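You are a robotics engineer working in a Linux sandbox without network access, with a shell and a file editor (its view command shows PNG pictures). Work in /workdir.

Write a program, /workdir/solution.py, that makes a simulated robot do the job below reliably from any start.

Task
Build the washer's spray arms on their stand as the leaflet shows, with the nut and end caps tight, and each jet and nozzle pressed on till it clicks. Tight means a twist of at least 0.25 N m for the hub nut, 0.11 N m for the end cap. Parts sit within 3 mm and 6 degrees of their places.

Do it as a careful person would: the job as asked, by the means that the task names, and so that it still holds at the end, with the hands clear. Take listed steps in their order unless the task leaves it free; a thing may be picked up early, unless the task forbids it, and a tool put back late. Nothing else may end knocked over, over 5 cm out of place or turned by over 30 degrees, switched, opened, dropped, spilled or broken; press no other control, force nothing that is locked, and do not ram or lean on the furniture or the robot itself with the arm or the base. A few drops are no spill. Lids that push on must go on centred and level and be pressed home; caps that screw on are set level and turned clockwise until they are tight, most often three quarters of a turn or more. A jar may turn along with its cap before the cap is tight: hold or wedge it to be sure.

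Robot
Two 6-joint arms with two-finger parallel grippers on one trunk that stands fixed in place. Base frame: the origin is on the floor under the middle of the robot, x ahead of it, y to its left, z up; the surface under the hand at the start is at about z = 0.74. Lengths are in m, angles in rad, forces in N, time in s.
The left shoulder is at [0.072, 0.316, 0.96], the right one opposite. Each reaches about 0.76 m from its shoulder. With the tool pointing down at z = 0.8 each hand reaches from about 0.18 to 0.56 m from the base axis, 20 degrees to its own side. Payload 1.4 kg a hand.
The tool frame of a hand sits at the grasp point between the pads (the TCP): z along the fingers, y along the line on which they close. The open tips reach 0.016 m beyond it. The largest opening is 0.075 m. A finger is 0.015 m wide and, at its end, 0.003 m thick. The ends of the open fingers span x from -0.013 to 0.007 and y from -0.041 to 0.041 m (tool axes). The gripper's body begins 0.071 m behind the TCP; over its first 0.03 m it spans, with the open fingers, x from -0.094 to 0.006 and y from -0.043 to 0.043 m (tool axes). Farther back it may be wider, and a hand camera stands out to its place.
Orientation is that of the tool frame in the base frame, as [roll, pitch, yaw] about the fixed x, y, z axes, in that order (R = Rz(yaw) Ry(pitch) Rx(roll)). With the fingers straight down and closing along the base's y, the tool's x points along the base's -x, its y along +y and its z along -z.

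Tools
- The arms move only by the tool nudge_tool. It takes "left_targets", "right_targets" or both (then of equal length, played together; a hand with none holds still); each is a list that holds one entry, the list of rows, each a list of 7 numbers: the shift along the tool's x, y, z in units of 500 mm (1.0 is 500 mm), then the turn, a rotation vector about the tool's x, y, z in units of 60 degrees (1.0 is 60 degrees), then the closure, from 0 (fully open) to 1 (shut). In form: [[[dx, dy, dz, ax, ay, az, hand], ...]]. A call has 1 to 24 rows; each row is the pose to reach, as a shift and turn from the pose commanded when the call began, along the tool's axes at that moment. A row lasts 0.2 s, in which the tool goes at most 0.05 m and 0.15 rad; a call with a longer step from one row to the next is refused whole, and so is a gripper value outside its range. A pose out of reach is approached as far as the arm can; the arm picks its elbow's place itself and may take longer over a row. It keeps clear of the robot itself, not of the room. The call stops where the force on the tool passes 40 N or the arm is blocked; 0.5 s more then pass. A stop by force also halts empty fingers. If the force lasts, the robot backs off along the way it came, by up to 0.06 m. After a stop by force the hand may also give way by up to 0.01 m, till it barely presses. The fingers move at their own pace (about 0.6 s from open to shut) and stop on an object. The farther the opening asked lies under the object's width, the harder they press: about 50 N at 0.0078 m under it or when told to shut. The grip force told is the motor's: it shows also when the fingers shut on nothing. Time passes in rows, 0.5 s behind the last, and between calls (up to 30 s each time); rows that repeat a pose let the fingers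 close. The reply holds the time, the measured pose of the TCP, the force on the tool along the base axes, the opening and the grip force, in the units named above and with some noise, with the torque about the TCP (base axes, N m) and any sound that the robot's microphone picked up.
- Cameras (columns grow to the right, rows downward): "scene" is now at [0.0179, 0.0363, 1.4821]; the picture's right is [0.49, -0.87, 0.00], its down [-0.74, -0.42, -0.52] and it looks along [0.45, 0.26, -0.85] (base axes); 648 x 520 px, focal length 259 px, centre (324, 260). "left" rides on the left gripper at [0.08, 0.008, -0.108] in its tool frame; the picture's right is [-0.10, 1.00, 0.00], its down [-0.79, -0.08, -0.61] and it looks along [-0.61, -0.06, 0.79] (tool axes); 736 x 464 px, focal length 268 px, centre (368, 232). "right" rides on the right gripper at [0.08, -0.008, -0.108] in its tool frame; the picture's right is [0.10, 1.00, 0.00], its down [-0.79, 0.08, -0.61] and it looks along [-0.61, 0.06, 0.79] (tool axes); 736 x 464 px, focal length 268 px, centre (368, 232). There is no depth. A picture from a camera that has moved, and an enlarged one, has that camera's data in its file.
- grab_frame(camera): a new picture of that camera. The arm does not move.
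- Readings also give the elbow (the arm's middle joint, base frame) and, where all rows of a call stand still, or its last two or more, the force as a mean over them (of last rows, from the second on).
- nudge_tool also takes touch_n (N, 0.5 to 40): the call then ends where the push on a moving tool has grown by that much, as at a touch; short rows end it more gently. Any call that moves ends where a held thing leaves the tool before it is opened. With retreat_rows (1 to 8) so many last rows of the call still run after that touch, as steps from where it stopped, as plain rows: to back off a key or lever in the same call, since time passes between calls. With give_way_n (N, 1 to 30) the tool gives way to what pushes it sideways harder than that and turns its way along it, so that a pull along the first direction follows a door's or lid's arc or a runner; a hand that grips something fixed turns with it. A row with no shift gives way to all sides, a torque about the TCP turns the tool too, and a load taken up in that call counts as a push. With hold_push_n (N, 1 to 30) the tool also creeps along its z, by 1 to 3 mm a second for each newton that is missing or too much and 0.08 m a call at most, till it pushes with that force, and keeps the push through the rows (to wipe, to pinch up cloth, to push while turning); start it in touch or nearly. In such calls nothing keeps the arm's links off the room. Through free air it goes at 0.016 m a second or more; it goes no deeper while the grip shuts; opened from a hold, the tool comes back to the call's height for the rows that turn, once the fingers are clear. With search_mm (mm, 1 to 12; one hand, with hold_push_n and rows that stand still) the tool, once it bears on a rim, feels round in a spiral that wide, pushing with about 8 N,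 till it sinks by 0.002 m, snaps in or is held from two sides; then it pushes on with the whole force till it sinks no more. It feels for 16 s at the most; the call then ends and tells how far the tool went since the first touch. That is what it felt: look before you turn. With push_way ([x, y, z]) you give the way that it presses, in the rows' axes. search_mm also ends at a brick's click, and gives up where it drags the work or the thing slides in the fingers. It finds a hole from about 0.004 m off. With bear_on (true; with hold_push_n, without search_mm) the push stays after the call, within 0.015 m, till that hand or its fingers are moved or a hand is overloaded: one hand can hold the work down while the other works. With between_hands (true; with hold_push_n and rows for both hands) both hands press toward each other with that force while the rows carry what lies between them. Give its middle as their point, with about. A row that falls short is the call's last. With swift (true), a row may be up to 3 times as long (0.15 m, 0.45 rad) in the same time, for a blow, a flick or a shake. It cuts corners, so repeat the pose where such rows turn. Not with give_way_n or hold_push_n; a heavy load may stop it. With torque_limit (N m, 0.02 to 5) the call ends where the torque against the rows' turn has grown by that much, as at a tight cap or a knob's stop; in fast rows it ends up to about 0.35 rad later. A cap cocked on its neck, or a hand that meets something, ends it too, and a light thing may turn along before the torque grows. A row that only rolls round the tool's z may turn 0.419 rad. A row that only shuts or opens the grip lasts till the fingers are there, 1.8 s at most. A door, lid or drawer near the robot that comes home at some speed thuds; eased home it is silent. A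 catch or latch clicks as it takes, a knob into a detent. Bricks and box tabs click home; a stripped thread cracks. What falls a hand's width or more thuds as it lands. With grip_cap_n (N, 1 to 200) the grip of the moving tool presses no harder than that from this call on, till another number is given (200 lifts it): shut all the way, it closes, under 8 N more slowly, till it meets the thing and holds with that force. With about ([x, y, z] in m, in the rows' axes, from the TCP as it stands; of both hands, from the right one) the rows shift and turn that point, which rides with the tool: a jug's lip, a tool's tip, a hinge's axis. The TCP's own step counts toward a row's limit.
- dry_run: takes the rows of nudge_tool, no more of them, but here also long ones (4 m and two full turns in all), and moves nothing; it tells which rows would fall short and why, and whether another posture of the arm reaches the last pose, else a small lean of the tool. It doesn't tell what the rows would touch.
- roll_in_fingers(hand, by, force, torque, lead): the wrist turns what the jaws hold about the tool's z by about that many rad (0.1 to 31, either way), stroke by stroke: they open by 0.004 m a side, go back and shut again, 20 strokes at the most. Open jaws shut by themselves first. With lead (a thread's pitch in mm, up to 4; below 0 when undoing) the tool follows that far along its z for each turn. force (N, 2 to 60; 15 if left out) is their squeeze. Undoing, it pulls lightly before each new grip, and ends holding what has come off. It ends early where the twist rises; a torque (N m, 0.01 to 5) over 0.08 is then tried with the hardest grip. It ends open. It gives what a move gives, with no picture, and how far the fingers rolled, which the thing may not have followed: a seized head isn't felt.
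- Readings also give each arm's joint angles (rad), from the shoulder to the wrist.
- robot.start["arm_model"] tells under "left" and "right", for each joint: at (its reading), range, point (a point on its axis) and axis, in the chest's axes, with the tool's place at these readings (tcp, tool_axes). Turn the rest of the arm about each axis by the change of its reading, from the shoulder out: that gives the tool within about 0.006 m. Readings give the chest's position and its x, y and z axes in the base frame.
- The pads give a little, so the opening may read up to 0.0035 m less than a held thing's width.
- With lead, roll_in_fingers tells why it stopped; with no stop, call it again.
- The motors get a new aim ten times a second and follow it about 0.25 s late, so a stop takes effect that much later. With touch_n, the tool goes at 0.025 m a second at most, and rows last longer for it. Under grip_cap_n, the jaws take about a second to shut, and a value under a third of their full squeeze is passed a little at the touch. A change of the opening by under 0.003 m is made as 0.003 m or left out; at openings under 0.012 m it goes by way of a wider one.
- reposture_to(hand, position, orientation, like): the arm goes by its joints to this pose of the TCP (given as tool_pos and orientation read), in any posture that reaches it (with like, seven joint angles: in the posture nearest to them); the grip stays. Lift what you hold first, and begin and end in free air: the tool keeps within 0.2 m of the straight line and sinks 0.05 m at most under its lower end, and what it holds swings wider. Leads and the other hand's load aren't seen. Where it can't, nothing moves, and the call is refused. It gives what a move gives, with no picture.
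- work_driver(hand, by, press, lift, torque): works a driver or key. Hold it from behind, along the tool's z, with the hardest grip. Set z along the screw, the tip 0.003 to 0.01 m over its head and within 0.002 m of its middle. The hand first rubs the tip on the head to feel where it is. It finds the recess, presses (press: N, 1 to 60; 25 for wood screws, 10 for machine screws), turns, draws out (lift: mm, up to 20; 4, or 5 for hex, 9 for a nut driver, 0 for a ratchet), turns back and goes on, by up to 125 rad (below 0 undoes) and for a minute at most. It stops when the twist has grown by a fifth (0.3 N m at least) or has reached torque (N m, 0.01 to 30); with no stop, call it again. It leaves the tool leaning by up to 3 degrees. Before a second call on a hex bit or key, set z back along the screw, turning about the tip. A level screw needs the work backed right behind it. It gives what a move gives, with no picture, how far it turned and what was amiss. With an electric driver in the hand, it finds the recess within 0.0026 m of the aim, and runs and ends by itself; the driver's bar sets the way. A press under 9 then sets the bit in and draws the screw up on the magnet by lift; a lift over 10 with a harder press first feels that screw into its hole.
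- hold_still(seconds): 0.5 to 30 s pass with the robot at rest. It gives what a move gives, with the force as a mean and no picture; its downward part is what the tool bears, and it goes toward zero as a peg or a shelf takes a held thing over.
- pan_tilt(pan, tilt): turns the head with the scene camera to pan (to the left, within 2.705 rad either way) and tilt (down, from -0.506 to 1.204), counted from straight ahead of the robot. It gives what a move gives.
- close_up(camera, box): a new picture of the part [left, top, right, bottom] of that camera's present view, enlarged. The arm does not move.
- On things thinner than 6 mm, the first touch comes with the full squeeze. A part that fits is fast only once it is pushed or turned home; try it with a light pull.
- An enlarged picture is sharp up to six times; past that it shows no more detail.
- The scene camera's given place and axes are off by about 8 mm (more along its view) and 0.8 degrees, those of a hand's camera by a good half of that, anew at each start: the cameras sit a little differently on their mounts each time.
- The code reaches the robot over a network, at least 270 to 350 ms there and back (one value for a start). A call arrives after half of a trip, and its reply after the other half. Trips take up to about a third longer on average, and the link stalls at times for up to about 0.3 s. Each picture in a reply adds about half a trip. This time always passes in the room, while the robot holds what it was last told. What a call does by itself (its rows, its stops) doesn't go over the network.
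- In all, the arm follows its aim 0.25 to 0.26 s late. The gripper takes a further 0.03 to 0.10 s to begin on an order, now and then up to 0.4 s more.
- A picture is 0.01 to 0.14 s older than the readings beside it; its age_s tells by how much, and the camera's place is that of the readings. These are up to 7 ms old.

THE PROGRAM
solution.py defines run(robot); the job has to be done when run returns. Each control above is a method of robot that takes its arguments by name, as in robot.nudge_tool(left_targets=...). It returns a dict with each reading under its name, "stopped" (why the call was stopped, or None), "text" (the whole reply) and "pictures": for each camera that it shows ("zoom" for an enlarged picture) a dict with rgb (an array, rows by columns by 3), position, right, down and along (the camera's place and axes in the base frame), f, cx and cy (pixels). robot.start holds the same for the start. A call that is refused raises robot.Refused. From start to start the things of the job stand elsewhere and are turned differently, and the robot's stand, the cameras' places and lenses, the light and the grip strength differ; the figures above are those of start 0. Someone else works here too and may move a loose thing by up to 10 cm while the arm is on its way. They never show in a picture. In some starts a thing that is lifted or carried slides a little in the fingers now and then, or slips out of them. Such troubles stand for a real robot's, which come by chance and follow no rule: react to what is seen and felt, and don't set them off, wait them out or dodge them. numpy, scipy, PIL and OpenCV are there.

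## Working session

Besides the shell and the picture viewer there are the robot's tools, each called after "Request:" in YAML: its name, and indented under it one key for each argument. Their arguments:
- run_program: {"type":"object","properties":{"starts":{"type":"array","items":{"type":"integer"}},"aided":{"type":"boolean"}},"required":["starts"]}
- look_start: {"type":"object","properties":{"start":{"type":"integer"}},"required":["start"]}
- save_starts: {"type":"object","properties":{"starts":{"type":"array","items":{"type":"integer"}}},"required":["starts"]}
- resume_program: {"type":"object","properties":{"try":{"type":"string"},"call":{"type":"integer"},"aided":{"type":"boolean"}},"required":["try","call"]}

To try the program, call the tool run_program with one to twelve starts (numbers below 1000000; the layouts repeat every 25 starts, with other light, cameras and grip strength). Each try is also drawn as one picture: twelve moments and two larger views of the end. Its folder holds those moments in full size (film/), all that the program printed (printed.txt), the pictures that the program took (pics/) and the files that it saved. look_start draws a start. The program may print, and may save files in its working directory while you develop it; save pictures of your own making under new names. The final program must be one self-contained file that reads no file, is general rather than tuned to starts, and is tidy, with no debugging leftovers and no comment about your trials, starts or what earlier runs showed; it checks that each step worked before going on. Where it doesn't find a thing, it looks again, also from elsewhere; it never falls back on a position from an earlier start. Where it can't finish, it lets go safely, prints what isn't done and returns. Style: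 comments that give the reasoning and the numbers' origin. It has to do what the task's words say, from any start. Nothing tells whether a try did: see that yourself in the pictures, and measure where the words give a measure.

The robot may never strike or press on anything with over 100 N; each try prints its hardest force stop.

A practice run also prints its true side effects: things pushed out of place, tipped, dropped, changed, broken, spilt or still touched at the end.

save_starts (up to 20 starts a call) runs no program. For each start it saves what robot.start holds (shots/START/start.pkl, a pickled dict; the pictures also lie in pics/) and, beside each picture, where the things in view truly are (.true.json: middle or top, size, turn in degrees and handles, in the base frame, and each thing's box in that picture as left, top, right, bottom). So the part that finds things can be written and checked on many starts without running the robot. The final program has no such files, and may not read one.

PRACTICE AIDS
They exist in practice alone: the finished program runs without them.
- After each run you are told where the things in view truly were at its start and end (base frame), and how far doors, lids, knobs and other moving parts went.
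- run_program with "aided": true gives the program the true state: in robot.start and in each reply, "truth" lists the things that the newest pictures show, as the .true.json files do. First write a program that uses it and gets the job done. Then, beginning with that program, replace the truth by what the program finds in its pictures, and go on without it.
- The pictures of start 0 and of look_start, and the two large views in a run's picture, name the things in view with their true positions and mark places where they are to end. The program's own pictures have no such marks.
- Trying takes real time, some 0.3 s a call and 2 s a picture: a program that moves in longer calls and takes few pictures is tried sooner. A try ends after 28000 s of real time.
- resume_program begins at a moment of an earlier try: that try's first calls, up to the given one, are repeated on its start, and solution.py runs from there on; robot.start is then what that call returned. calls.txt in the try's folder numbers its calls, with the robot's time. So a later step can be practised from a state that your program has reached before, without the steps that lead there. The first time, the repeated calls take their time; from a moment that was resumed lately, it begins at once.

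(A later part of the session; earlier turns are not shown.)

```bash
cd /workdir/src && cat d_arm.py e_plan.py
```

```text
from c_parts import *
# ---------------------------------------------------------------- the arms
# Link lengths and ranges are those of robot.start["arm_model"]. Angles are kept in one
# convention for both arms: yaw, shoulder, elbow, wrist pitch, wrist yaw, roll.

SIDES = {'left': 1, 'right': -1}
UPPER_ARM, FOREARM, KINK = 0.264, np.hypot(0.245, 0.06), np.arctan2(0.06, 0.245)
LOWEST = np.array([-2.583, -1.536, 0.035, -1.536, -1.536, -2.059])
HIGHEST = np.array([3.019, 2.059, 3.054, 1.536, 1.536, 2.059])


def shoulder(side):
    return np.array([0.06, 0.3 * side, 0.96])


def forward(side, q):
    """The tool's pose by the drawing, with a point on each joint's axis and these axes."""
    R, p, points, axes = np.eye(3), shoulder(side), [], []
    for link, axis, angle in (((0, 0, 0), 2, q[0]), ((0.02, 0, 0), 1, q[1]),
                              ((0, 0, UPPER_ARM), 1, q[2] - np.pi / 2), ((0.245, 0, 0.06), 1, q[3]),
                              ((0.074, 0, 0), 2, -q[4]), ((0, 0, 0), 0, q[5])):
        p = p + R @ link
        points.append(p)
        axes.append(R[:, axis])
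        R = R @ turn(axis, angle)
    axes[4] = -axes[4]
    return pose(R @ ry(np.pi / 2), p + R @ [0.1663, 0, -0.044]), np.array(points), np.array(axes)


def inverse(side, T):
    """Joint angles for a pose or a stack of poses; NaN where the arm is too short."""
    R = T[..., :3, :3]
    wrist = T[..., :3, 3] - 0.1663 * R[..., 2] - 0.044 * R[..., 0] - shoulder(side)
    yaw = heading_of(wrist)
    M = rz(-yaw) @ R @ ry(-np.pi / 2)
    swing, pitch = -np.arcsin(np.clip(M[..., 1, 0], -1, 1)), np.arctan2(-M[..., 2, 0], M[..., 0, 0])
    N = rz(swing) @ ry(-pitch) @ M
    r, z = norm(wrist[..., :2]) - 0.02 - 0.074 * np.cos(pitch), wrist[..., 2] + 0.074 * np.sin(pitch)
    cos = (r * r + z * z - UPPER_ARM ** 2 - FOREARM ** 2) / (2 * UPPER_ARM * FOREARM)
    bend = np.where(np.abs(cos) <= 1, np.arccos(np.clip(cos, -1, 1)), np.nan)
    lean = np.arctan2(r, z) - np.arctan2(FOREARM * np.sin(bend), UPPER_ARM + FOREARM * np.cos(bend))
    return np.stack([yaw, lean, bend + KINK, pitch - lean - bend - KINK + np.pi / 2, swing,
                     np.arctan2(N[..., 2, 1], N[..., 1, 1])], -1)


def leeway(side, q):
    """The angle left to the nearest stop. An elbow that is nearly straight has little reach left
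    for its angle, so there 40 mm of reach count as 1 rad."""
    u = q * [-side, 1, 1, 1, 1, 1]
    left = np.minimum(np.minimum(u - LOWEST, HIGHEST - u).min(-1), 1.6 * (q[..., 2] - KINK) ** 2)
    return np.nan_to_num(left, nan=-1.)


def jacobian(side, q, point):
    _, points, axes = forward(side, q)
    return np.vstack([np.cross(axes, point - points).T, axes.T])


def weight_torques(side, q):
    """Rough torques of the links' own weight; the joints sag and rub in proportion."""
    T, P, axes = forward(side, q)
    torque = np.zeros(6)
    for middle, kg, n in (((P[1] + P[2]) / 2, 1.5, 2), ((P[2] + P[3]) / 2, 1., 3), (P[4], 0.6, 4),
                          (apply(T, [-0.04, 0, -0.1]), 0.8, 6)):
        torque[:n] += np.sum(axes[:n] * np.cross(middle - P[:n], -9.81 * kg * UP), 1)
    return torque


def swing(start, end, bulge, count):
    """Angles evenly from start to end; half way, the arm is stretched out by the angle `bulge`."""
    return np.linspace(start, end, count) + np.outer(np.sin(np.linspace(0, np.pi, count)), [0, bulge, -bulge, 0, 0, 0])


def pointing(heading, tilt=0.):
    """The tool's axes with the fingers `tilt` out from straight down toward `heading`.
    They close across the heading, and the camera is on the side they come from."""
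    return rz(heading) @ ry(-np.asarray(tilt)) @ np.diag([-1., 1, -1])


# A finger from its tip to its root: z, its span in x, its thickness (mm, tool axes).
FINGER = ((16, -7, 7, 3), (-20, -40, 7.5, 9), (-62, -100, 8, 22))
TIP = np.array([0, 0, 0.016])
OPEN = 0.075


def finger_shapes(width, margin=1.5):
    return [Solid(np.array([[x, side * (width / MM / 2 + y), z + margin] for z, back, front, thick in FINGER
                            for x in (back - margin, front + margin) for y in (-margin / 3, thick + margin)]) * MM)
            for side in (1, -1)]


class Arm:
    """One arm. `q` holds the motors' readings, `T` the tool's true pose as calibrated."""

    # What parts the readings from the truth, and the spread expected of each: joint offsets,
    # the camera's mount, the arm's place in the head camera's world, sag per N m, and backlash.
    OFFSET, MOUNT, BASE, SAG, BACKLASH = (slice(6 * i, 6 * i + 6) for i in range(5))
    SPREAD = np.r_[.03, .012, .012, [.045] * 3, .005, .004, .006, [.006] * 3, [.01] * 3, .008, .008, .014,
                   1e-5, .0006, .0006, [.004] * 3, [.001] * 6]
    USUAL = np.r_[np.zeros(18), np.array([0, .04, .02, .2, .15, 0, .12, .04, .04, .06, .16, .09]) * DEG]
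    MOST_MADE_UP = 0.15     # rad; see `believe`
    # A moving joint trails its command by about this much, because of its friction, and
    # comes to rest at random within about SCATTER of that.
    TRAIL = np.array([.45, .7, 1.05, 1.35, .95, .7]) * DEG
    TRAIL_PER_NM = np.array([0, .09, 0, 0, 0, 0]) * DEG
    STIFFNESS = np.array([80, 80, 80, 20, 10, 10])      # N m a rad, from force and lag under load
    SCATTER = np.array([.12, .35, .3, .4, .2, .2]) * DEG

    def __init__(self, robot, hand):
        self.robot, self.hand, self.side = robot, hand, SIDES[hand]
        self.believe(self.USUAL)
        self.friction = np.array([[1, 1.12, 1.15, 1, 1, 1], [1, 0.87, 0.82, 1, 1, 1]])     # backward, forward
        self.q, self.play = inverse(self.side, self.reading(robot.start)), np.zeros(6)
        self.mount = inv(self.reading(robot.start)) @ camera_pose(robot.start['pictures'][hand])
        self.whole = robot.start['pictures'][hand]
        self.closure, self.held, self.parked, self.other, self.clicks = 0., None, False, None, 0
        self.twisted = False        # whether the last stop came from a torque limit
        self.take(robot.start)
        self.restate()

    def reading(self, reply):
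        R = Rotation.from_euler('xyz', reply[self.hand + '_orientation']).as_matrix()
        return pose(R, reply[self.hand + '_tool_pos'])

    def note_pose(self, T):
        q = inverse(self.side, T)
        if not np.isnan(q).any():
            # Each gear lies on the side of its backlash that it was last driven to.
            self.q, self.play = q, np.clip(self.play + (q - self.q) / (0.15 * DEG), -1, 1)

    def take(self, reply):
        self.reply, self.width = reply, reply[self.hand + '_grip_width']
        self.clicks += 'snap' in reply['text'] or 'click' in reply['text']
        self.note_pose(self.reading(reply))
        return reply

    def call(self, name, **arguments):
        return self.take(getattr(self.robot, name)(**arguments))

    # -- readings and truth

    def believe(self, errors):
        """Takes these errors as the arm's. The hand cameras show that the tip's error is taken out
        again by one rigid motion, which suits the space before the shoulder. The joints make that
        motion up, but by a limited angle, so it fades where the elbow is nearly straight."""
        self.errors, centre = errors, pose(p=shoulder(self.side))
        self.base = moved(centre, errors[self.BASE]) @ inv(centre)
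        self.made_up = np.eye(4)
        postures = [np.array([yaw, lean, bend, np.pi - lean - bend, 0, 0])
                    for yaw in (-0.4, 0.4) for lean, bend in ((0.3, 2.), (0.3, 1.55), (0.85, 1.3))]
        read, true = (np.array([forward(self.side, q + k * self.twist(q, 0))[0][:3, 3] for q in postures]) for k in (0, 1))
        R = Rotation.align_vectors(read - read.mean(0), true - true.mean(0))[0].as_matrix()
        self.made_up = pose(R, read.mean(0) - R @ true.mean(0))

    def limited(self, change):
        return change / np.maximum(1, np.abs(change).max(-1, keepdims=True) / self.MOST_MADE_UP)

    def twist(self, q, play):
        """How far the joints truly are from these readings."""
        e, T = self.errors, forward(self.side, q)[0]
        J = jacobian(self.side, q, T[:3, 3])
        change = J.T @ np.linalg.solve(J @ J.T + 1e-4 * np.eye(6), diff(self.made_up @ T, T))
        return e[self.OFFSET] + e[self.SAG] * weight_torques(self.side, q) - e[self.BACKLASH] * play + self.limited(change)

    @property
    def lens(self):
        return moved(self.mount, self.errors[self.MOUNT])

    def true_pose(self, q, play):
        return self.base @ forward(self.side, q + self.twist(q, play))[0]

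    @property
    def T(self):
        return self.true_pose(self.q, self.play)

    def levers(self, point):
        """The Jacobian at a point that is given in the tool's axes."""
        q = self.q + self.twist(self.q, self.play)
        return jacobian(self.side, q, apply(forward(self.side, q)[0], point))

    def roughly(self, T):
        """Motor angles for a stack of true poses, leaving out sag and backlash."""
        true, plain = (inverse(self.side, inv(B) @ T) for B in (self.base, self.base @ self.made_up))
        change = np.where(np.isnan(plain[..., 2:3]), [0, -0.5, 1, -0.5, 0, 0], true - plain)
        return true - self.limited(change) - self.errors[self.OFFSET]

    def angles(self, T):
        true, q = inverse(self.side, inv(self.base) @ T), self.roughly(T)
        if leeway(self.side, q) < 0.02:
            raise Trouble('out of reach')
        for _ in range(4):
            q = true - self.twist(q, np.clip(self.play + (q - self.q) / (0.3 * DEG), -1, 1))
        return q

    # -- moving

    def restate(self, q=None):
        """Rows count from the last command, which no reply tells; this sets it anew."""
        self.aim = self.q if q is None else q
        self.command = forward(self.side, self.aim)[0]
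        self.call('reposture_to', hand=self.hand, position=self.command[:3, 3].tolist(),
                  orientation=Rotation.from_matrix(self.command[:3, :3]).as_euler('xyz').tolist(),
                  like=list(self.reply[self.hand + '_joint angles']))

    def relax(self):
        """Takes back a command that lies beyond what the hand touches."""
        here = forward(self.side, self.q)[0]
        self.rows(steps(self.command, here, 0.015, 0.1) + [here])

    def rows(self, poses, **options):
        """Plays commanded poses. Gives whether they all ran."""
        for i in range(0, len(poses), 24):
            offsets = [diff(inv(self.command) @ P, np.eye(4)) for P in poses[i:i + 24]]
            table = [[*(d[:3] / 0.5).tolist(), *(d[3:] / (60 * DEG)).tolist(), self.closure] for d in offsets]
            reply = self.call('nudge_tool', **{self.hand + '_targets': [table]}, **options)
            self.command = poses[i:i + 24][-1]
            self.aim = inverse(self.side, self.command)
            if reply['stopped'] or 'out of reach' in reply['text']:
                self.twisted = 'torque' in (reply['stopped'] or '')
                self.restate()
                return False
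        return True

    def trail(self, q, way):
        friction = np.where(way > 0, self.friction[1], self.friction[0])
        return friction * (self.TRAIL + self.TRAIL_PER_NM * np.abs(weight_torques(self.side, q)))

    def droop(self, q):
        """How much the joints give under the held part's weight."""
        if self.held is None or not self.held.kind.kg:
            return 0
        return jacobian(self.side, q, forward(self.side, q)[0][:3, 3])[2] * 9.81 * self.held.kind.kg / self.STIFFNESS

    def follow(self, path, rest=2, **stop):
        """Leads the motors through these angles. Each command runs ahead of a moving joint by
        as much as friction holds it back; on a short way, by as much as it does already. A joint
        that is to stand still is slackened, or it would slip while the others move."""
        start, lag = self.q, self.aim - self.q - self.droop(self.q)
        lead = np.clip(lag, -0.35 * self.trail(start, -1), 0.35 * self.trail(start, 1))
        at, reversed_at, poses = start, start, [self.command]
        for q in path:
            moves, way = np.abs(q - at) > 0.12 * DEG, np.sign(q - at)
            trail = self.trail(q, way)
            taut = (np.abs(q - start) < 3.5 * DEG) & (way * lag > 0.7 * trail)
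            reversed_at = np.where(moves & (way * lead < 0), at, reversed_at)
            lead, at = np.where(moves, np.where(taut, lag, way * trail), lead), np.where(moves, q, at)
            aim = at + lead + self.droop(q)
            aim[2] = max(aim[2], KINK + 2 * DEG)
            poses += steps(poses[-1], forward(self.side, aim)[0], 0.049, 0.147)
        if not self.rows(poses[1:] + poses[-1:] * rest, **stop):
            if stop and self.twisted:
                return False
            raise Trouble('the %s arm was stopped on its way' % self.hand)
        TRAILS.append((self.side, start, at, lead, self.q, len(poses), path[-3:], self.held and self.held.kind.name))  #DBG
        # Friction differs from arm to arm; each long move tells a little more of it.
        felt = np.clip(np.sign(lead) * (at + lead - self.q) / self.trail(at, lead), 0.5, 1.5)
        self.friction *= np.where((np.abs(at - reversed_at) > 3 * DEG) & [lead < 0, lead > 0], felt, 1) ** 0.08
        return True

    def strain(self, goal):
        """A short move under load: the command stays as far ahead as the load has made it."""
        command = forward(self.side, self.angles(goal) + self.aim - self.q)[0]
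        if not self.rows(steps(self.command, command, 0.012, 0.06) + [command]):
            raise Trouble('the %s arm was stopped under its load' % self.hand)

    def sweep(self, start, end, bulge):
        """The angles of `swing`, as far apart as one row can go."""
        for n in itertools.count(2):
            path = swing(start, end, bulge, n)
            P = np.array([forward(self.side, q)[0] for q in path])
            E = inv(P[:-1]) @ P[1:]
            if norm(E[:, :3, 3]).max() < 0.046 and norm(rotvec(E[:, :3, :3])).max() < 0.138:
                return list(path[1:])

    def line(self, *goals, step=0.015, rest=2):
        """Straight from pose to pose."""
        poses = [self.T]
        for goal in goals:
            poses += steps(poses[-1], goal, step, 5 * step)
        self.follow([self.angles(P) for P in poses[1:]], rest)

    def dip(self, goal, point, tries=2):
        """Takes a point of the tool to its height in `goal` by the shoulder alone: however that
        joint sticks and slips, the point keeps to one arc. Gives how much too high it ends."""
        for again in range(tries):
            high = (apply(self.T, point) - apply(goal, point))[2]
            if (high if again else abs(high)) < 1.2 * MM:
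                break
            change = np.eye(6)[1] * high / -self.levers(point)[2, 1]
            self.follow(self.q + change * np.linspace(0, 1, 2 + int(abs(high) / 0.003))[1:, None])
            say('      dip', round(high / MM, 1), '->', mmdeg(apply(self.T, point) - apply(goal, point)), self.reply[self.hand + '_force'])  #DBG
< truncated lines 292-308 >
....lstsq(J[:, used], miss, rcond=0.01)[0]
                    d = np.sign(d) * np.maximum(np.abs(d), 1.1 * self.SCATTER)
                    cost = norm(J @ d - miss) ** 2 + np.sum((J * (self.SCATTER + 0.05 * np.abs(d)))[:, used] ** 2)
                    if cost < best:
                        best, change = cost, d
            if norm(miss) < within or change is None or not left:
                say('      settled', mmdeg(miss / np.where(weight, weight, 1)), 'high', mmdeg(apply(T, point) - apply(goal, point))[2])  #DBG
                return
            slack = self.errors[self.BACKLASH] * (np.sign(change) - self.play) * (change != 0)
            self.follow([self.q + change + slack])
            say('      settle', mmdeg(miss / np.where(weight, weight, 1)), (change / DEG).round(2))  #DBG

    def poise(self, goal, point, within, free_spin=False, least=0.001):
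        """Settles at least so high over the goal, and near enough to dip."""
        high = lambda: (apply(self.T, point) - apply(goal, point))[2]
        for _ in range(2):
            if not least + 0.001 < high() < 0.012:
                self.dip(shift(goal, 0.006 * UP), point, 1)
            self.settle(goal, point, within, free_spin)
            if least < high() < 0.016:
                break

    def bear(self, newtons, point):
        """Presses straight down at this point. The joints are springs, so each is commanded ahead
        by its share of the force's torque, and by its friction."""
        torque = -newtons * self.levers(point)[2]
        ahead = torque / self.STIFFNESS
        rub = np.sign(ahead) * np.minimum(2 * np.abs(ahead), self.trail(self.q, ahead))
        command = forward(self.side, self.q + ahead + rub)[0]
        return self.rows(steps(self.command, command, 0.008, 0.05) + [command] * 2)

    def jaws(self, width, **options):
        self.closure = float(np.clip(1 - width / OPEN, 0, 1))
        self.rows([self.command], **options)

    # -- seeing

    def look(self, X=None, span=None, hiders=()):
        """A picture, enlarged so that it is `span` high at the point X."""
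        box = None
        if X is not None:
            c = apply(inv(self.T @ self.lens), X)
            f, centre = self.whole['f'], (self.whole['cx'], self.whole['cy'])
            box = zoom_box(self.whole, c[:2] / c[2] * f + centre, span / c[2] * f)
        picture = snapshot(self.robot, self.hand, box)
        self.note_pose(camera_pose(picture) @ inv(self.mount))
        return View.of(picture, self.T @ self.lens, [(finger_shapes(self.width), self.T), *hiders])


def zoom_box(whole, middle, height):
    """A box of the whole picture's proportions; enlarging past six times brings nothing."""
    size = np.array(np.shape(whole['rgb'])[1::-1])
    half = size / 2 * np.clip(height / size[1], 1 / 5.8, 1)
    middle = np.clip(middle, half, size - half)
    return [int(round(b)) for b in (*(middle - half), *(middle + half))]


def snapshot(robot, camera, box=None):
    if box is None:
        return robot.grab_frame(camera=camera)['pictures'][camera]
    return robot.close_up(camera=camera, box=box)['pictures']['zoom']

from d_arm import *
# ---------------------------------------------------------------- room for the hand

CELL, CORNER, CELLS = 0.002, np.array([-0.3, -1.0]), (700, 1100)
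FRONT = 0.165       # of the robot's own body, which overhangs the table up to z = 0.885
TRUNK = ([block(-35, 0, 200, 470, 145)], pose(p=TABLE * UP))


def cells(X):
    return (np.asarray(X)[..., :2] - CORNER) / CELL


class Relief:
    """The height of everything on the table, as a map. All of it stands on the table, so a
    hand that is clear somewhere can also get there from straight above."""

    MARGINS = (0.002, 0.006, 0.012, 0.024)

    def __init__(self, fixed, things):
        self.heights = fixed.copy()
        for shape, T in things:
            for piece in shape:
                if isinstance(piece, Solid):
                    X = apply(T, piece.points)
                    corners = cv2.convexHull(np.rint(cells(X)[:, ::-1]).astype(np.int32))
                    u, v, w, h = cv2.boundingRect(corners)
                    window = self.heights[max(v, 0):v + h, max(u, 0):u + w]
                    layer = cv2.fillConvexPoly(np.zeros_like(window), corners - [max(u, 0), max(v, 0)],
                                               float(X[:, 2].max())) if window.size else 0
                    np.maximum(window, layer, out=window)
        self.widened = {None: self.heights}

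    def height(self, X, margin=None):
        """The highest thing within MARGINS[margin] of each point."""
        if margin not in self.widened:
            size = 2 * round(self.MARGINS[margin] / CELL) + 1
            self.widened[margin] = cv2.dilate(self.heights, cv2.getStructuringElement(cv2.MORPH_ELLIPSE, (size, size)))
        i, j = np.moveaxis(np.clip(np.rint(cells(X)).astype(int), 0, np.array(CELLS) - 1), -1, 0)
        return self.widened[margin][i, j]

    def gap(self, X, margin):
        """The least height of each row of points over it."""
        return (X[..., 2] - self.height(X, margin)).min(-1)


def finger_points(shut, wide):
    """Points on the fingers' edges while they go from wide to shut: near the tips, and above."""
    points = []
    for z in (16, 11, 5, -2, -10, -20, -31, -42, -52, -62):
        back, front, thick = (np.interp(-z, [-f[0] for f in FINGER], [f[k] for f in FINGER]) for k in (1, 2, 3))
        points += [(x, side * y, z) for x in (back, front) + ((0,) if z == 16 else ()) for side in (1, -1)
                   for y in (shut / MM / 2 + 2, wide / MM / 2 + thick)]
    points = np.array(points) * MM
    return points[points[:, 2] > 0], points[points[:, 2] < 0]


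# The palm, the camera on its bar, and the wrist motors, in the tool's axes.
BODY = np.array([(x, y, -68) for x in (-95, -70, -45, -22, 0) for y in (-42, -21, 0, 21, 42)]
                + [(x, y, z) for x, z in ((101, -127), (83, -107), (73, -125)) for y in (-22, 0, 22)]
                + [(x, 0, -120) for x in (15, 35, 55)]
                + [(-44 + 62 * np.cos(a), 62 * np.sin(a), z) for z in (-160, -200)
                   for a in np.arange(12) * np.pi / 6]) * MM


def forearm_points(side, q):
    """Points along the underside of the arm, from the elbow to the wrist."""
    lean, slope = q[..., 1, None], (q[..., 1] + q[..., 2] - KINK)[..., None]
    along = np.linspace(0, FOREARM, 8)
    r = 0.02 + UPPER_ARM * np.sin(lean) + along * np.sin(slope)
    z = UPPER_ARM * np.cos(lean) + along * np.cos(slope) - 0.06
    return np.stack([r * np.cos(q[..., :1]), r * np.sin(q[..., :1]), z], -1) + shoulder(side)


def cramped(side, q, hand, strictness=1.):
    """Whether points of the hand come within 0.085 m of the axis of the arm's own pedestal or upper
    arm (the robot refuses from about 0.065 m on), or hand or forearm near the other arm or the neck."""
    X = (hand - shoulder(side)) @ rz(q[..., 0])
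    pedestal = norm(X[..., :2]) ** 2 + np.maximum(X[..., 2], 0) ** 2
    X = (X - [0.02, 0, 0]) @ ry(q[..., 1])
    upper_arm = norm(X[..., :2]) ** 2 + (X[..., 2] - np.clip(X[..., 2], 0, UPPER_ARM)) ** 2
    X = np.concatenate([hand, forearm_points(side, q)], -2)[..., :2]
    others = np.minimum(norm(X - shoulder(-side)[:2]) / 0.16, norm(X) / 0.13)
    return np.minimum(np.sqrt(np.minimum(pedestal, upper_arm)).min(-1) / 0.085, others.min(-1)) < strictness


def effort(arm, T, relief, shut, wide, upright=True):
    """How awkward each of these poses is for the arm: infinite if out of reach or blocked,
    else growing as the joints near their stops or the hand nears something."""
    q = arm.roughly(T)
    room = leeway(arm.side, q)
    cost = np.full(len(T), np.inf)
    k = room > 0.1
    T, q, room = T[k], q[k], room[k]
    tips, fingers = (apply(T, points) for points in finger_points(shut, wide))
    body = np.concatenate([apply(T, BODY), forearm_points(arm.side, q)], 1)
    # The tips may brush what the part stands on; the rest has to stay above everything.
    blocked = (relief.gap(tips, 0) < -2.2 * MM) | (relief.gap(fingers, 0) < 2 * MM) | (relief.gap(body, 2) < 2 * MM)
    blocked |= cramped(arm.side, q, body[:, :len(BODY)])
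    near = (1.0 * (relief.gap(tips, 1) < -2.2 * MM) + 1.0 * (relief.gap(fingers, 1) < 4 * MM)
            + 0.3 * (relief.gap(fingers, 2) < 4 * MM) + 0.7 * (relief.gap(body, 3) < 10 * MM))
    cost[k] = np.where(blocked, np.inf, 0.2 / room + near + 3 * upright * T[:, 2, 1] ** 2)
    return cost


def in_sight(relief, eyes, X):
    """Whether nothing stands between each eye and the point X."""
    rays = unit(eyes - X)[:, None] * np.arange(0.03, 0.13, 0.004)[:, None]
    return relief.gap(X + rays, 1) > 0


def raised(arm, T, by, way=UP):
    """The pose that much higher, drawn in toward the shoulder as far as the reach demands."""
    inward = unit((shoulder(arm.side) - T[:3, 3]) * [1, 1, 0])
    options = shift(T, by * (way + np.linspace(0, 1, 11)[:, None] * inward))
    room = leeway(arm.side, arm.roughly(options))
    enough = room >= min(0.15, leeway(arm.side, arm.roughly(T)), room.max()) - 1e-9
    return options[np.argmax(enough)]


def backed(arm, T, by):
    """As `raised`, but in the plane between the fingers, so that a rolled hand passes the part."""
    return raised(arm, T, by, unit(UP - T[2, 1] * T[:3, 1]))


def within_reach(arm, T, give):
    """A pose at the very end of the reach, drawn in by at most `give` if it is beyond."""
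    options = shift(T, np.arange(0, give, MM)[:, None] * unit((shoulder(arm.side) - T[:3, 3]) * [1, 1, 0]))
    inside = leeway(arm.side, arm.roughly(options)) > 0.06
    if not inside.any():
        raise NoWay('the place is beyond the reach of the %s arm' % arm.hand)
    return options[np.argmax(inside)]


def travel(arm, goal, relief, rest=2):
    """Up, across by the joints, and down; as low as is safe, so that a part that slips out
    does not fall far. Close to the shoulder, the hand may have to swing wide."""
    hand = np.vstack(finger_points(arm.width, arm.width) + (BODY,))
    load = np.zeros((0, 3)) if arm.held is None else apply(arm.held.grip, arm.held.kind.skin)
    start, lifts, ways = arm.T, (0, 0.02, 0.04, 0.07, 0.1, 0.14, 0.19), []
    for bulge, (up, down) in itertools.product((0, 0.3, 0.6), sorted(itertools.product(lifts, lifts), key=sum)):
        a, b = raised(arm, start, up), raised(arm, goal, down)
        ends = arm.roughly(np.array([a, b]))
        if leeway(arm.side, ends).min() < 0.02 or ways and bulge > ways[0][-1]:
            continue
        way = swing(*ends, bulge, 6 + int(np.abs(ends[1] - ends[0]).max() / 0.03))
        T = np.array([arm.true_pose(q, 0) for q in way])
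        X = np.concatenate([apply(T, np.vstack([hand, load])), forearm_points(arm.side, way)], 1)
        free = leeway(arm.side, way).min() >= 0.02 and not cramped(arm.side, way, apply(T, BODY), 0.95)[2:-2].any()
        if free and relief.gap(X[2:-2], 0).min() > 0.004:
            # The full margin cannot be had where the way begins or ends beside something tall.
            close = sum(np.sum(X[..., 2] - relief.height(X, margin) < 0.012) * weight for margin, weight in ((3, 1), (2, 5)))
            ways.append((close, up, down, a, b, bulge))
            if not close:
                break
    if not ways:
        raise NoWay('no free way for the %s arm' % arm.hand)
    close, up, down, a, b, bulge = min(ways, key=first)
    if close or bulge: say('   narrow way', close, up, down, bulge)  #DBG
    rise = [arm.angles(P) for P in steps(start, a, 0.03, 0.1)] if up else [arm.q]
    sink = [arm.angles(P) for P in [b] + (steps(b, goal, 0.025, 0.1) if down else [])]
    # The arm runs a quarter second late, so it waits a row at each corner.
    corner = lambda q, lift: [q] * (2 if lift else 1)
    arm.follow(rise + corner(rise[-1], up) + arm.sweep(rise[-1], sink[0], bulge) + corner(sink[0], down) + sink[1:], rest)


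# ---------------------------------------------------------------- grips

TILTS = np.arange(-180, 180, 5) * DEG


def grip_pose(kind, tilt):
    """The tool in the part's frame, `tilt` off its axis. The pads are to cover as much of that
    axis as they can while the corners of the tips, 7 mm to each side, keep off whatever the
    part may stand or lie on."""
    sin, cos = np.sin(tilt), np.cos(tilt)
    height = kind.bite + 7 * MM * abs(sin)
    height = kind.height / 2 if abs(cos) < 0.2 else height if cos > 0 else kind.height - height
    deep = np.sign(sin) * min(6.5 * MM * abs(sin) ** 1.5, kind.radius - 1.5 * MM - 7 * MM * abs(cos))
    R = pointing(0, tilt)
    return pose(R, [deep, 0, height] - R @ TIP)


def opening(kind, roomy):
    return min(kind.width + (0.018 if roomy else 0.009), OPEN)


def spin_level(T):
    """A round part turned about its axis so that its y is level."""
    z = T[:3, 2]
    y = unit(np.cross(UP, z)) if norm(z[:2]) > 1e-3 else np.array([0., 1, 0])
    return pose(np.c_[np.cross(y, z), y, z], T[:3, 3])


def stances(arm, kind, T, relief, extra=None):
    """For each tilt of the grip: the least effort of holding the part where it is at T, the
    tool's pose for it, and whether the fingers may open wide there."""
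    turns = np.arange(0, 360, 15) * DEG if kind.round else np.array([0, np.pi])
    grips = np.array([grip_pose(kind, tilt) for tilt in TILTS])
    P = (spin_level(T) if kind.round else T) @ pose(rz(turns))[None] @ grips[:, None]
    cost = np.full((2,) + P.shape[:2], np.inf)
    k = (P[..., 2, 2] < -np.cos(66 * DEG)) & (np.abs(P[..., 2, 1]) < (0.5 if kind.round else 0.8))
    k &= (np.abs(TILTS) <= kind.most_tilt + 1e-6)[:, None]
    if k.any():
        more = 0 if extra is None else extra(arm, P[k])
        for roomy in (0, 1):
            cost[roomy][k] = effort(arm, P[k], relief, kind.width, opening(kind, roomy)) + more + 0.6 * (1 - roomy)
    spin, rows = cost.min(0).argmin(1), np.arange(len(TILTS))
    return cost.min(0)[rows, spin], P[rows, spin], cost[:, rows, spin].argmin(0)


def viewpoints(arm, X, relief, distance=0.2):
    """Poses from which the hand's camera sees X past the fingertips, the best first."""
    toward = heading_of(X - shoulder(arm.side))
    heading, tilt, far = (a.ravel() for a in np.meshgrid(np.arange(-90, 91, 15) * DEG, np.arange(-15, 50, 10) * DEG,
                                                         distance * np.array([1, 1.2, 1.5, 2])))
    R = pointing(toward + heading, tilt)
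    sight = R @ arm.lens[:3, :3] @ unit(np.array([0, -0.36, 1]))
    T = pose(R, X - sight * far[:, None] - R @ arm.lens[:3, 3])
    cost = effort(arm, T, relief, OPEN, OPEN) + 3 * far / distance + 3 * sight[:, 2] + 0.2 * np.abs(heading)
    cost += 3 * np.maximum(0, 0.35 - angle_between(sight, -UP))      # a slant shows which end is up
    low = relief.gap(apply(T, np.vstack(finger_points(OPEN, OPEN) + (BODY,))), 3) < 0.025
    cost[low | ~in_sight(relief, apply(T, [arm.lens[:3, 3]])[:, 0], X)] = np.inf
    return [T[i] for i in np.argsort(cost) if np.isfinite(cost[i])]
```

```bash
cd /workdir/src && cat t53.py t38.py t52.py fake.py; cat harness.py
```

```text
from t38 import *
import json,glob
job=load('/workdir/runs/033_start6/ck/0077.pkl');b=job.bench
for a in job.arms: a.believe(a.USUAL)
eye=camera_pose(job.head.whole)[:3,3];print(eye)
pts=[]
for n in range(20):
    ts={}
    for f in glob.glob('/workdir/shots/%d/pics/*.true.json'%n):
        d=json.load(open(f));d=d['things'] if isinstance(d,dict) else d
        for t in d: ts[tuple(t['centre'])]=t
    st=[t for t in ts.values() if t['name']=='arm stand'][0]
    pass
    pts+=[(n,)+c for c in ts]
pts=np.array(pts);print()
view=View(np.zeros((1000,1000,3),np.float32),250.,np.array([500.,500]),pose(np.diag([1.,-1,-1]),eye)) if 0 else None
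def hidden(q):
    m=np.zeros((1000,1000),np.uint8)
    for a in job.arms:
        a.q=q*[a.side,1,1,1,1,1];sh,T=silhouette(a)
        for p in sh:
            X=apply(T,p.points);s=(eye[2]-.75)/np.maximum(eye[2]-X[:,2],.05);uv=(eye[:2]+(X[:,:2]-eye[:2])*s[:,None])*250+500
            cv2.fillConvexPoly(m,cv2.convexHull(np.rint(uv).astype(np.int32)),1)
    return m

res=[]
for q in itertools.product((-.6,-.4,-.2,0,.3,1.2),(-.9,-.7,-.5,-.3),(.9,1.1,1.3,1.5,1.8),(.3,.6,.9,1.2)):
    q=np.r_[q,0,0];T,P,_=forward(1,q);r=(P[4]-shoulder(1))@[np.cos(q[0]),np.sin(q[0]),0]
    if r<.09 or cramped(1,q,apply(T,BODY),1.15) or T[2,3]<1.25: continue
    m=hidden(q);uv=np.rint(pts[:,1:3]*250+500).astype(int);h=m[uv[:,1],uv[:,0]]>0;h2=cv2.dilate(m,np.ones((21,21)))[uv[:,1],uv[:,0]]>0
    res.append((h.sum()+h2.sum()/2,h.sum(),h2.sum(),q[:4],pts[h,0],T[:3,3],r))
res.sort(key=first)
for r in res[:8]+[r for r in res if r[3][0]==0][:3]+[r for r in res if r[3][0]==-.2][:3]: print(*r)
from fake import *
import gzip,l_job
exec(open('harness.py').read().split('class Spy')[0].replace("open('out.txt','w')","sys.stdout"))
from l_job import *
src=open('harness.py').read();exec(src[src.index('def unfreeze'):src.index('def keep')])
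def load(p): return thaw(p,None)
if __name__=='__main__':
    job=load('/workdir/runs/030_start8/ck/0147.pkl');arm=job.arms[0];b=job.bench;rel=b.relief()
    print(arm.T,arm.q,arm.held.kind.name,b.stand.T[:3,3])
    hand = np.vstack(finger_points(arm.width, arm.width) + (BODY,));load_=apply(arm.held.grip, arm.held.kind.skin)
    for up in (0,.02,.04,.07,.1,.14,.19):
        a=raised(arm,arm.T,up);q=arm.roughly(a)
        print(up,a[:3,3],leeway(1,q),rel.gap(apply(a,hand),3),rel.gap(apply(a,load_),3),cramped(1,q,apply(a,BODY)))
from t38 import *
job=load('/workdir/runs/033_start6/ck/0077.pkl');arm=job.arms[0];b=job.bench;rel=b.relief()
print((arm.q/DEG).round(),arm.T[:3,3],[k.name for k in b.missing()],b.frame[:3,3],heading_of(b.frame[:3,0])/DEG)
grid = [(0, 0.305), (0, -0.305), (-0.2, 0), (-0.25, 0.28), (-0.05, 0.54), (0.2, 0.42),(-0.25, -0.28), (-0.05, -0.54), (0.2, -0.42), (0.05, 0), (-0.28, 0.54), (-0.28, -0.54)]
for X in apply(b.frame, np.c_[grid, np.full(len(grid), 0.015)]):
    a = min(job.arms, key=lambda arm: norm(X - shoulder(arm.side)))
    v=viewpoints(a,X,rel,0.3)
    print(X,a.hand,len(v),v and (v[0][:3,3],(a.roughly(v[0])/DEG).round()))
X=apply(b.frame,[-0.25,0.28,0.015]);goal=viewpoints(arm,X,rel,0.3)[0]
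hand = np.vstack(finger_points(arm.width, arm.width) + (BODY,))
for up in (0,.04,.1,.19):
    a,c=raised(arm,arm.T,up),raised(arm,goal,up);ends=arm.roughly(np.array([a,c]));way=np.linspace(*np.nan_to_num(ends),30);T=np.array([arm.true_pose(q,0) for q in way])
    print(up,leeway(1,ends),rel.gap(apply(T,hand),0).min(),cramped(1,way,apply(T,BODY),.95).astype(int),cramped(1,way,apply(T,BODY),.85).sum(),cramped(1,way,apply(T,BODY),.78).sum())
import builtins,pickle,time,sys
from dbg import *
builtins.say=print;builtins.mmdeg=mmdeg;builtins.TRAILS=[];builtins.CANDS=[]
from k_survey import *
class Fake:
    def __init__(s,n): s.start=pickle.load(open(f'/workdir/shots/{n}/start.pkl','rb'))
    def reposture_to(s,**k): return s.start
def setup(n):
    r=Fake(n);S,B,boards,parts=pickle.load(open('/workdir/dev/bench%d.pkl'%n,'rb'))
    b=Bench(S,B,boards);b.parts=[Part([K for K in KINDS.values() if K.name==k][0],T) for k,T in parts]
    return [Arm(r,h) for h in SIDES],b
def topview(bench,ways=()):
    h=bench.relief(more=[(STAND.shape[:1],T) for T in ways]).heights
    return np.repeat(np.clip((h[150:580,100:1000]-.735)**.5*800,0,255)[::-1,::-1,None],3,2)
def snap(b):
    for p in b.parts:
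        z=p.T[:3,2];a=angle_between(z,UP)
        if leaning(p.T)<(9 if p.kind.round else 1.5)*DEG:
            a2=round(a/(np.pi/2))*np.pi/2;R=rotm(unit(np.cross(UP,z))*(a2-a))@p.T[:3,:3]
            p.T=resting(p.kind,R,p.middle,b.ground(p.kind))
        else: p.T=shift(p.T,max(0,TABLE-lowest(p.kind,p.T))*UP)
import pickle,time,os,traceback
from PIL import Image
np.set_printoptions(precision=4,suppress=True,linewidth=200,legacy='1.25')
OUT=open('out.txt','w');LOG=[];TRAILS=[];VIEWS=[];STATE={'n':0,'pics':0,'t':0}
def say(*a): print(*a,file=OUT,flush=True)
def mmdeg(x): return (np.asarray(x)*([1e3]*3+[57.3]*3)[:len(x)]).round(1)
def show(view,items,name,X=None,half=None,count=500):
    if X is not None: view=view.patch(X,half,half/200)
    im=np.clip(view.image,0,255).astype(np.uint8).copy()
    for k,(shape,T) in enumerate(items):
        for u in visible_edges(shape,T,view,count)[1]: im[int(round(u[1])),int(round(u[0]))]=[(255,0,255),(0,255,0),(255,255,0)][k%3]
    t='%d %s'%(STATE['n'],name);cv2.putText(im,t,(3,13),0,.42,(0,0,0),3);cv2.putText(im,t,(3,13),0,.42,(255,255,255),1)
    os.makedirs('dbg',exist_ok=True);STATE['pics']+=1
    Image.fromarray(im).save('dbg/%04d_%03d_%s.jpg'%(STATE['n'],STATE['pics'],name.replace(' ','_')),quality=92)
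class Spy:
    def __init__(s,robot): s.robot=robot;s.start=robot.start;s.Refused=robot.Refused;s.truth=robot.start.get('truth')
    def __getattr__(s,name):
        def f(**kw):
            STATE['n']+=1
            try: r=getattr(s.robot,name)(**kw)
            except s.Refused as e: say('   [%d %s REFUSED]'%(STATE['n'],name),e);raise
            STATE['t']=r.get('time_s',STATE['t'])
            if r.get('truth'): s.truth=r['truth']
            x=[l for l in r['text'].split('\n') if l and not l.startswith(('stops so far','left_','right_','chest','head','time_s','left joints','right joints'))]
            if x and name not in('grab_frame','close_up'): say('   [%d %s %.0fs]'%(STATE['n'],name,STATE['t']),{k:v for k,v in kw.items() if 'targets' not in k and k not in('like','position','orientation')},x)
            LOG.append((STATE['n'],name,kw,{k:v for k,v in r.items() if k!='pictures'}))
            return r
        return f
    def __reduce__(s): return (dict,())
def checkpoint(job,name):
    say('=== checkpoint',name,'call',STATE['n'],'t',round(STATE['t']))
    if name=='setback':
        STATE['setbacks']=STATE.get('setbacks',0)+1
        if job.robot.truth: say('   truth',[(t['name'],t['centre'],t['tilt']) for t in job.robot.truth][:6])
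        if STATE['setbacks']>12: raise RuntimeError('dev limit')
    os.makedirs('ck',exist_ok=True);import gzip;f=gzip.open('ck/%04d.pkl'%STATE['n'],'wb',1);pickle.dump((STATE['n'],freeze(job,{})),f);f.close()
def dump(): pickle.dump(LOG,open('log.pkl','wb'));pickle.dump(TRAILS,open('trails.pkl','wb'))
def freeze(o,memo):
    n=type(o).__name__
    if isinstance(o,Spy): return('@robot',)
    if n=='Kind': return('@kind',o.name)
    if n in CLASSES:
        if id(o) in memo: return('@ref',memo[id(o)])
        memo[id(o)]=k=len(memo);return('@obj',n,k,{a:freeze(v,memo) for a,v in o.__dict__.items()})
    if type(o) in(list,tuple): return type(o)(freeze(v,memo) for v in o)
    if type(o) is dict: return{a:freeze(v,memo) for a,v in o.items()}
    return o
def unfreeze(o,robot,memo):
    if type(o) is tuple and o and isinstance(o[0],str) and o[0][:1]=='@':
        if o[0]=='@robot': return robot
        if o[0]=='@kind': return [k for k in globals().values() if type(k).__name__=='Kind' and k.name==o[1]][0]
        if o[0]=='@ref': return memo[o[1]]
        x=memo[o[2]]=object.__new__(globals()[o[1]]);x.__dict__.update({a:unfreeze(v,robot,memo) for a,v in o[3].items()});return x
    if type(o) in(list,tuple): return type(o)(unfreeze(v,robot,memo) for v in o)
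    if type(o) is dict: return{a:unfreeze(v,robot,memo) for a,v in o.items()}
    return o
CLASSES=('Solid','Rim','Job','Arm','Part','Seat','Bench','Head')
def thaw(path,robot):
    import gzip
    n,x=pickle.load(gzip.open(path));STATE['n']=n;return unfreeze(x,robot,{})
def keep(view,name,**what):
    os.makedirs('views',exist_ok=True);STATE['pics']+=1
    pickle.dump(dict(image=cv2.imencode('.png',np.clip(view.image+.5,0,255).astype(np.uint8))[1],f=view.f,centre=view.centre,T=view.T,**freeze(what,{})),open('views/%04d_%s.pkl'%(STATE['n'],name.replace(' ','_')),'wb'))

def show_bench(plan,bench):
    show(plan,[(p.kind.shape,p.T) for p in bench.loose()]+[(BOARD,T) for T in bench.boards]+bench.assembly(),'bench',count=300)
```

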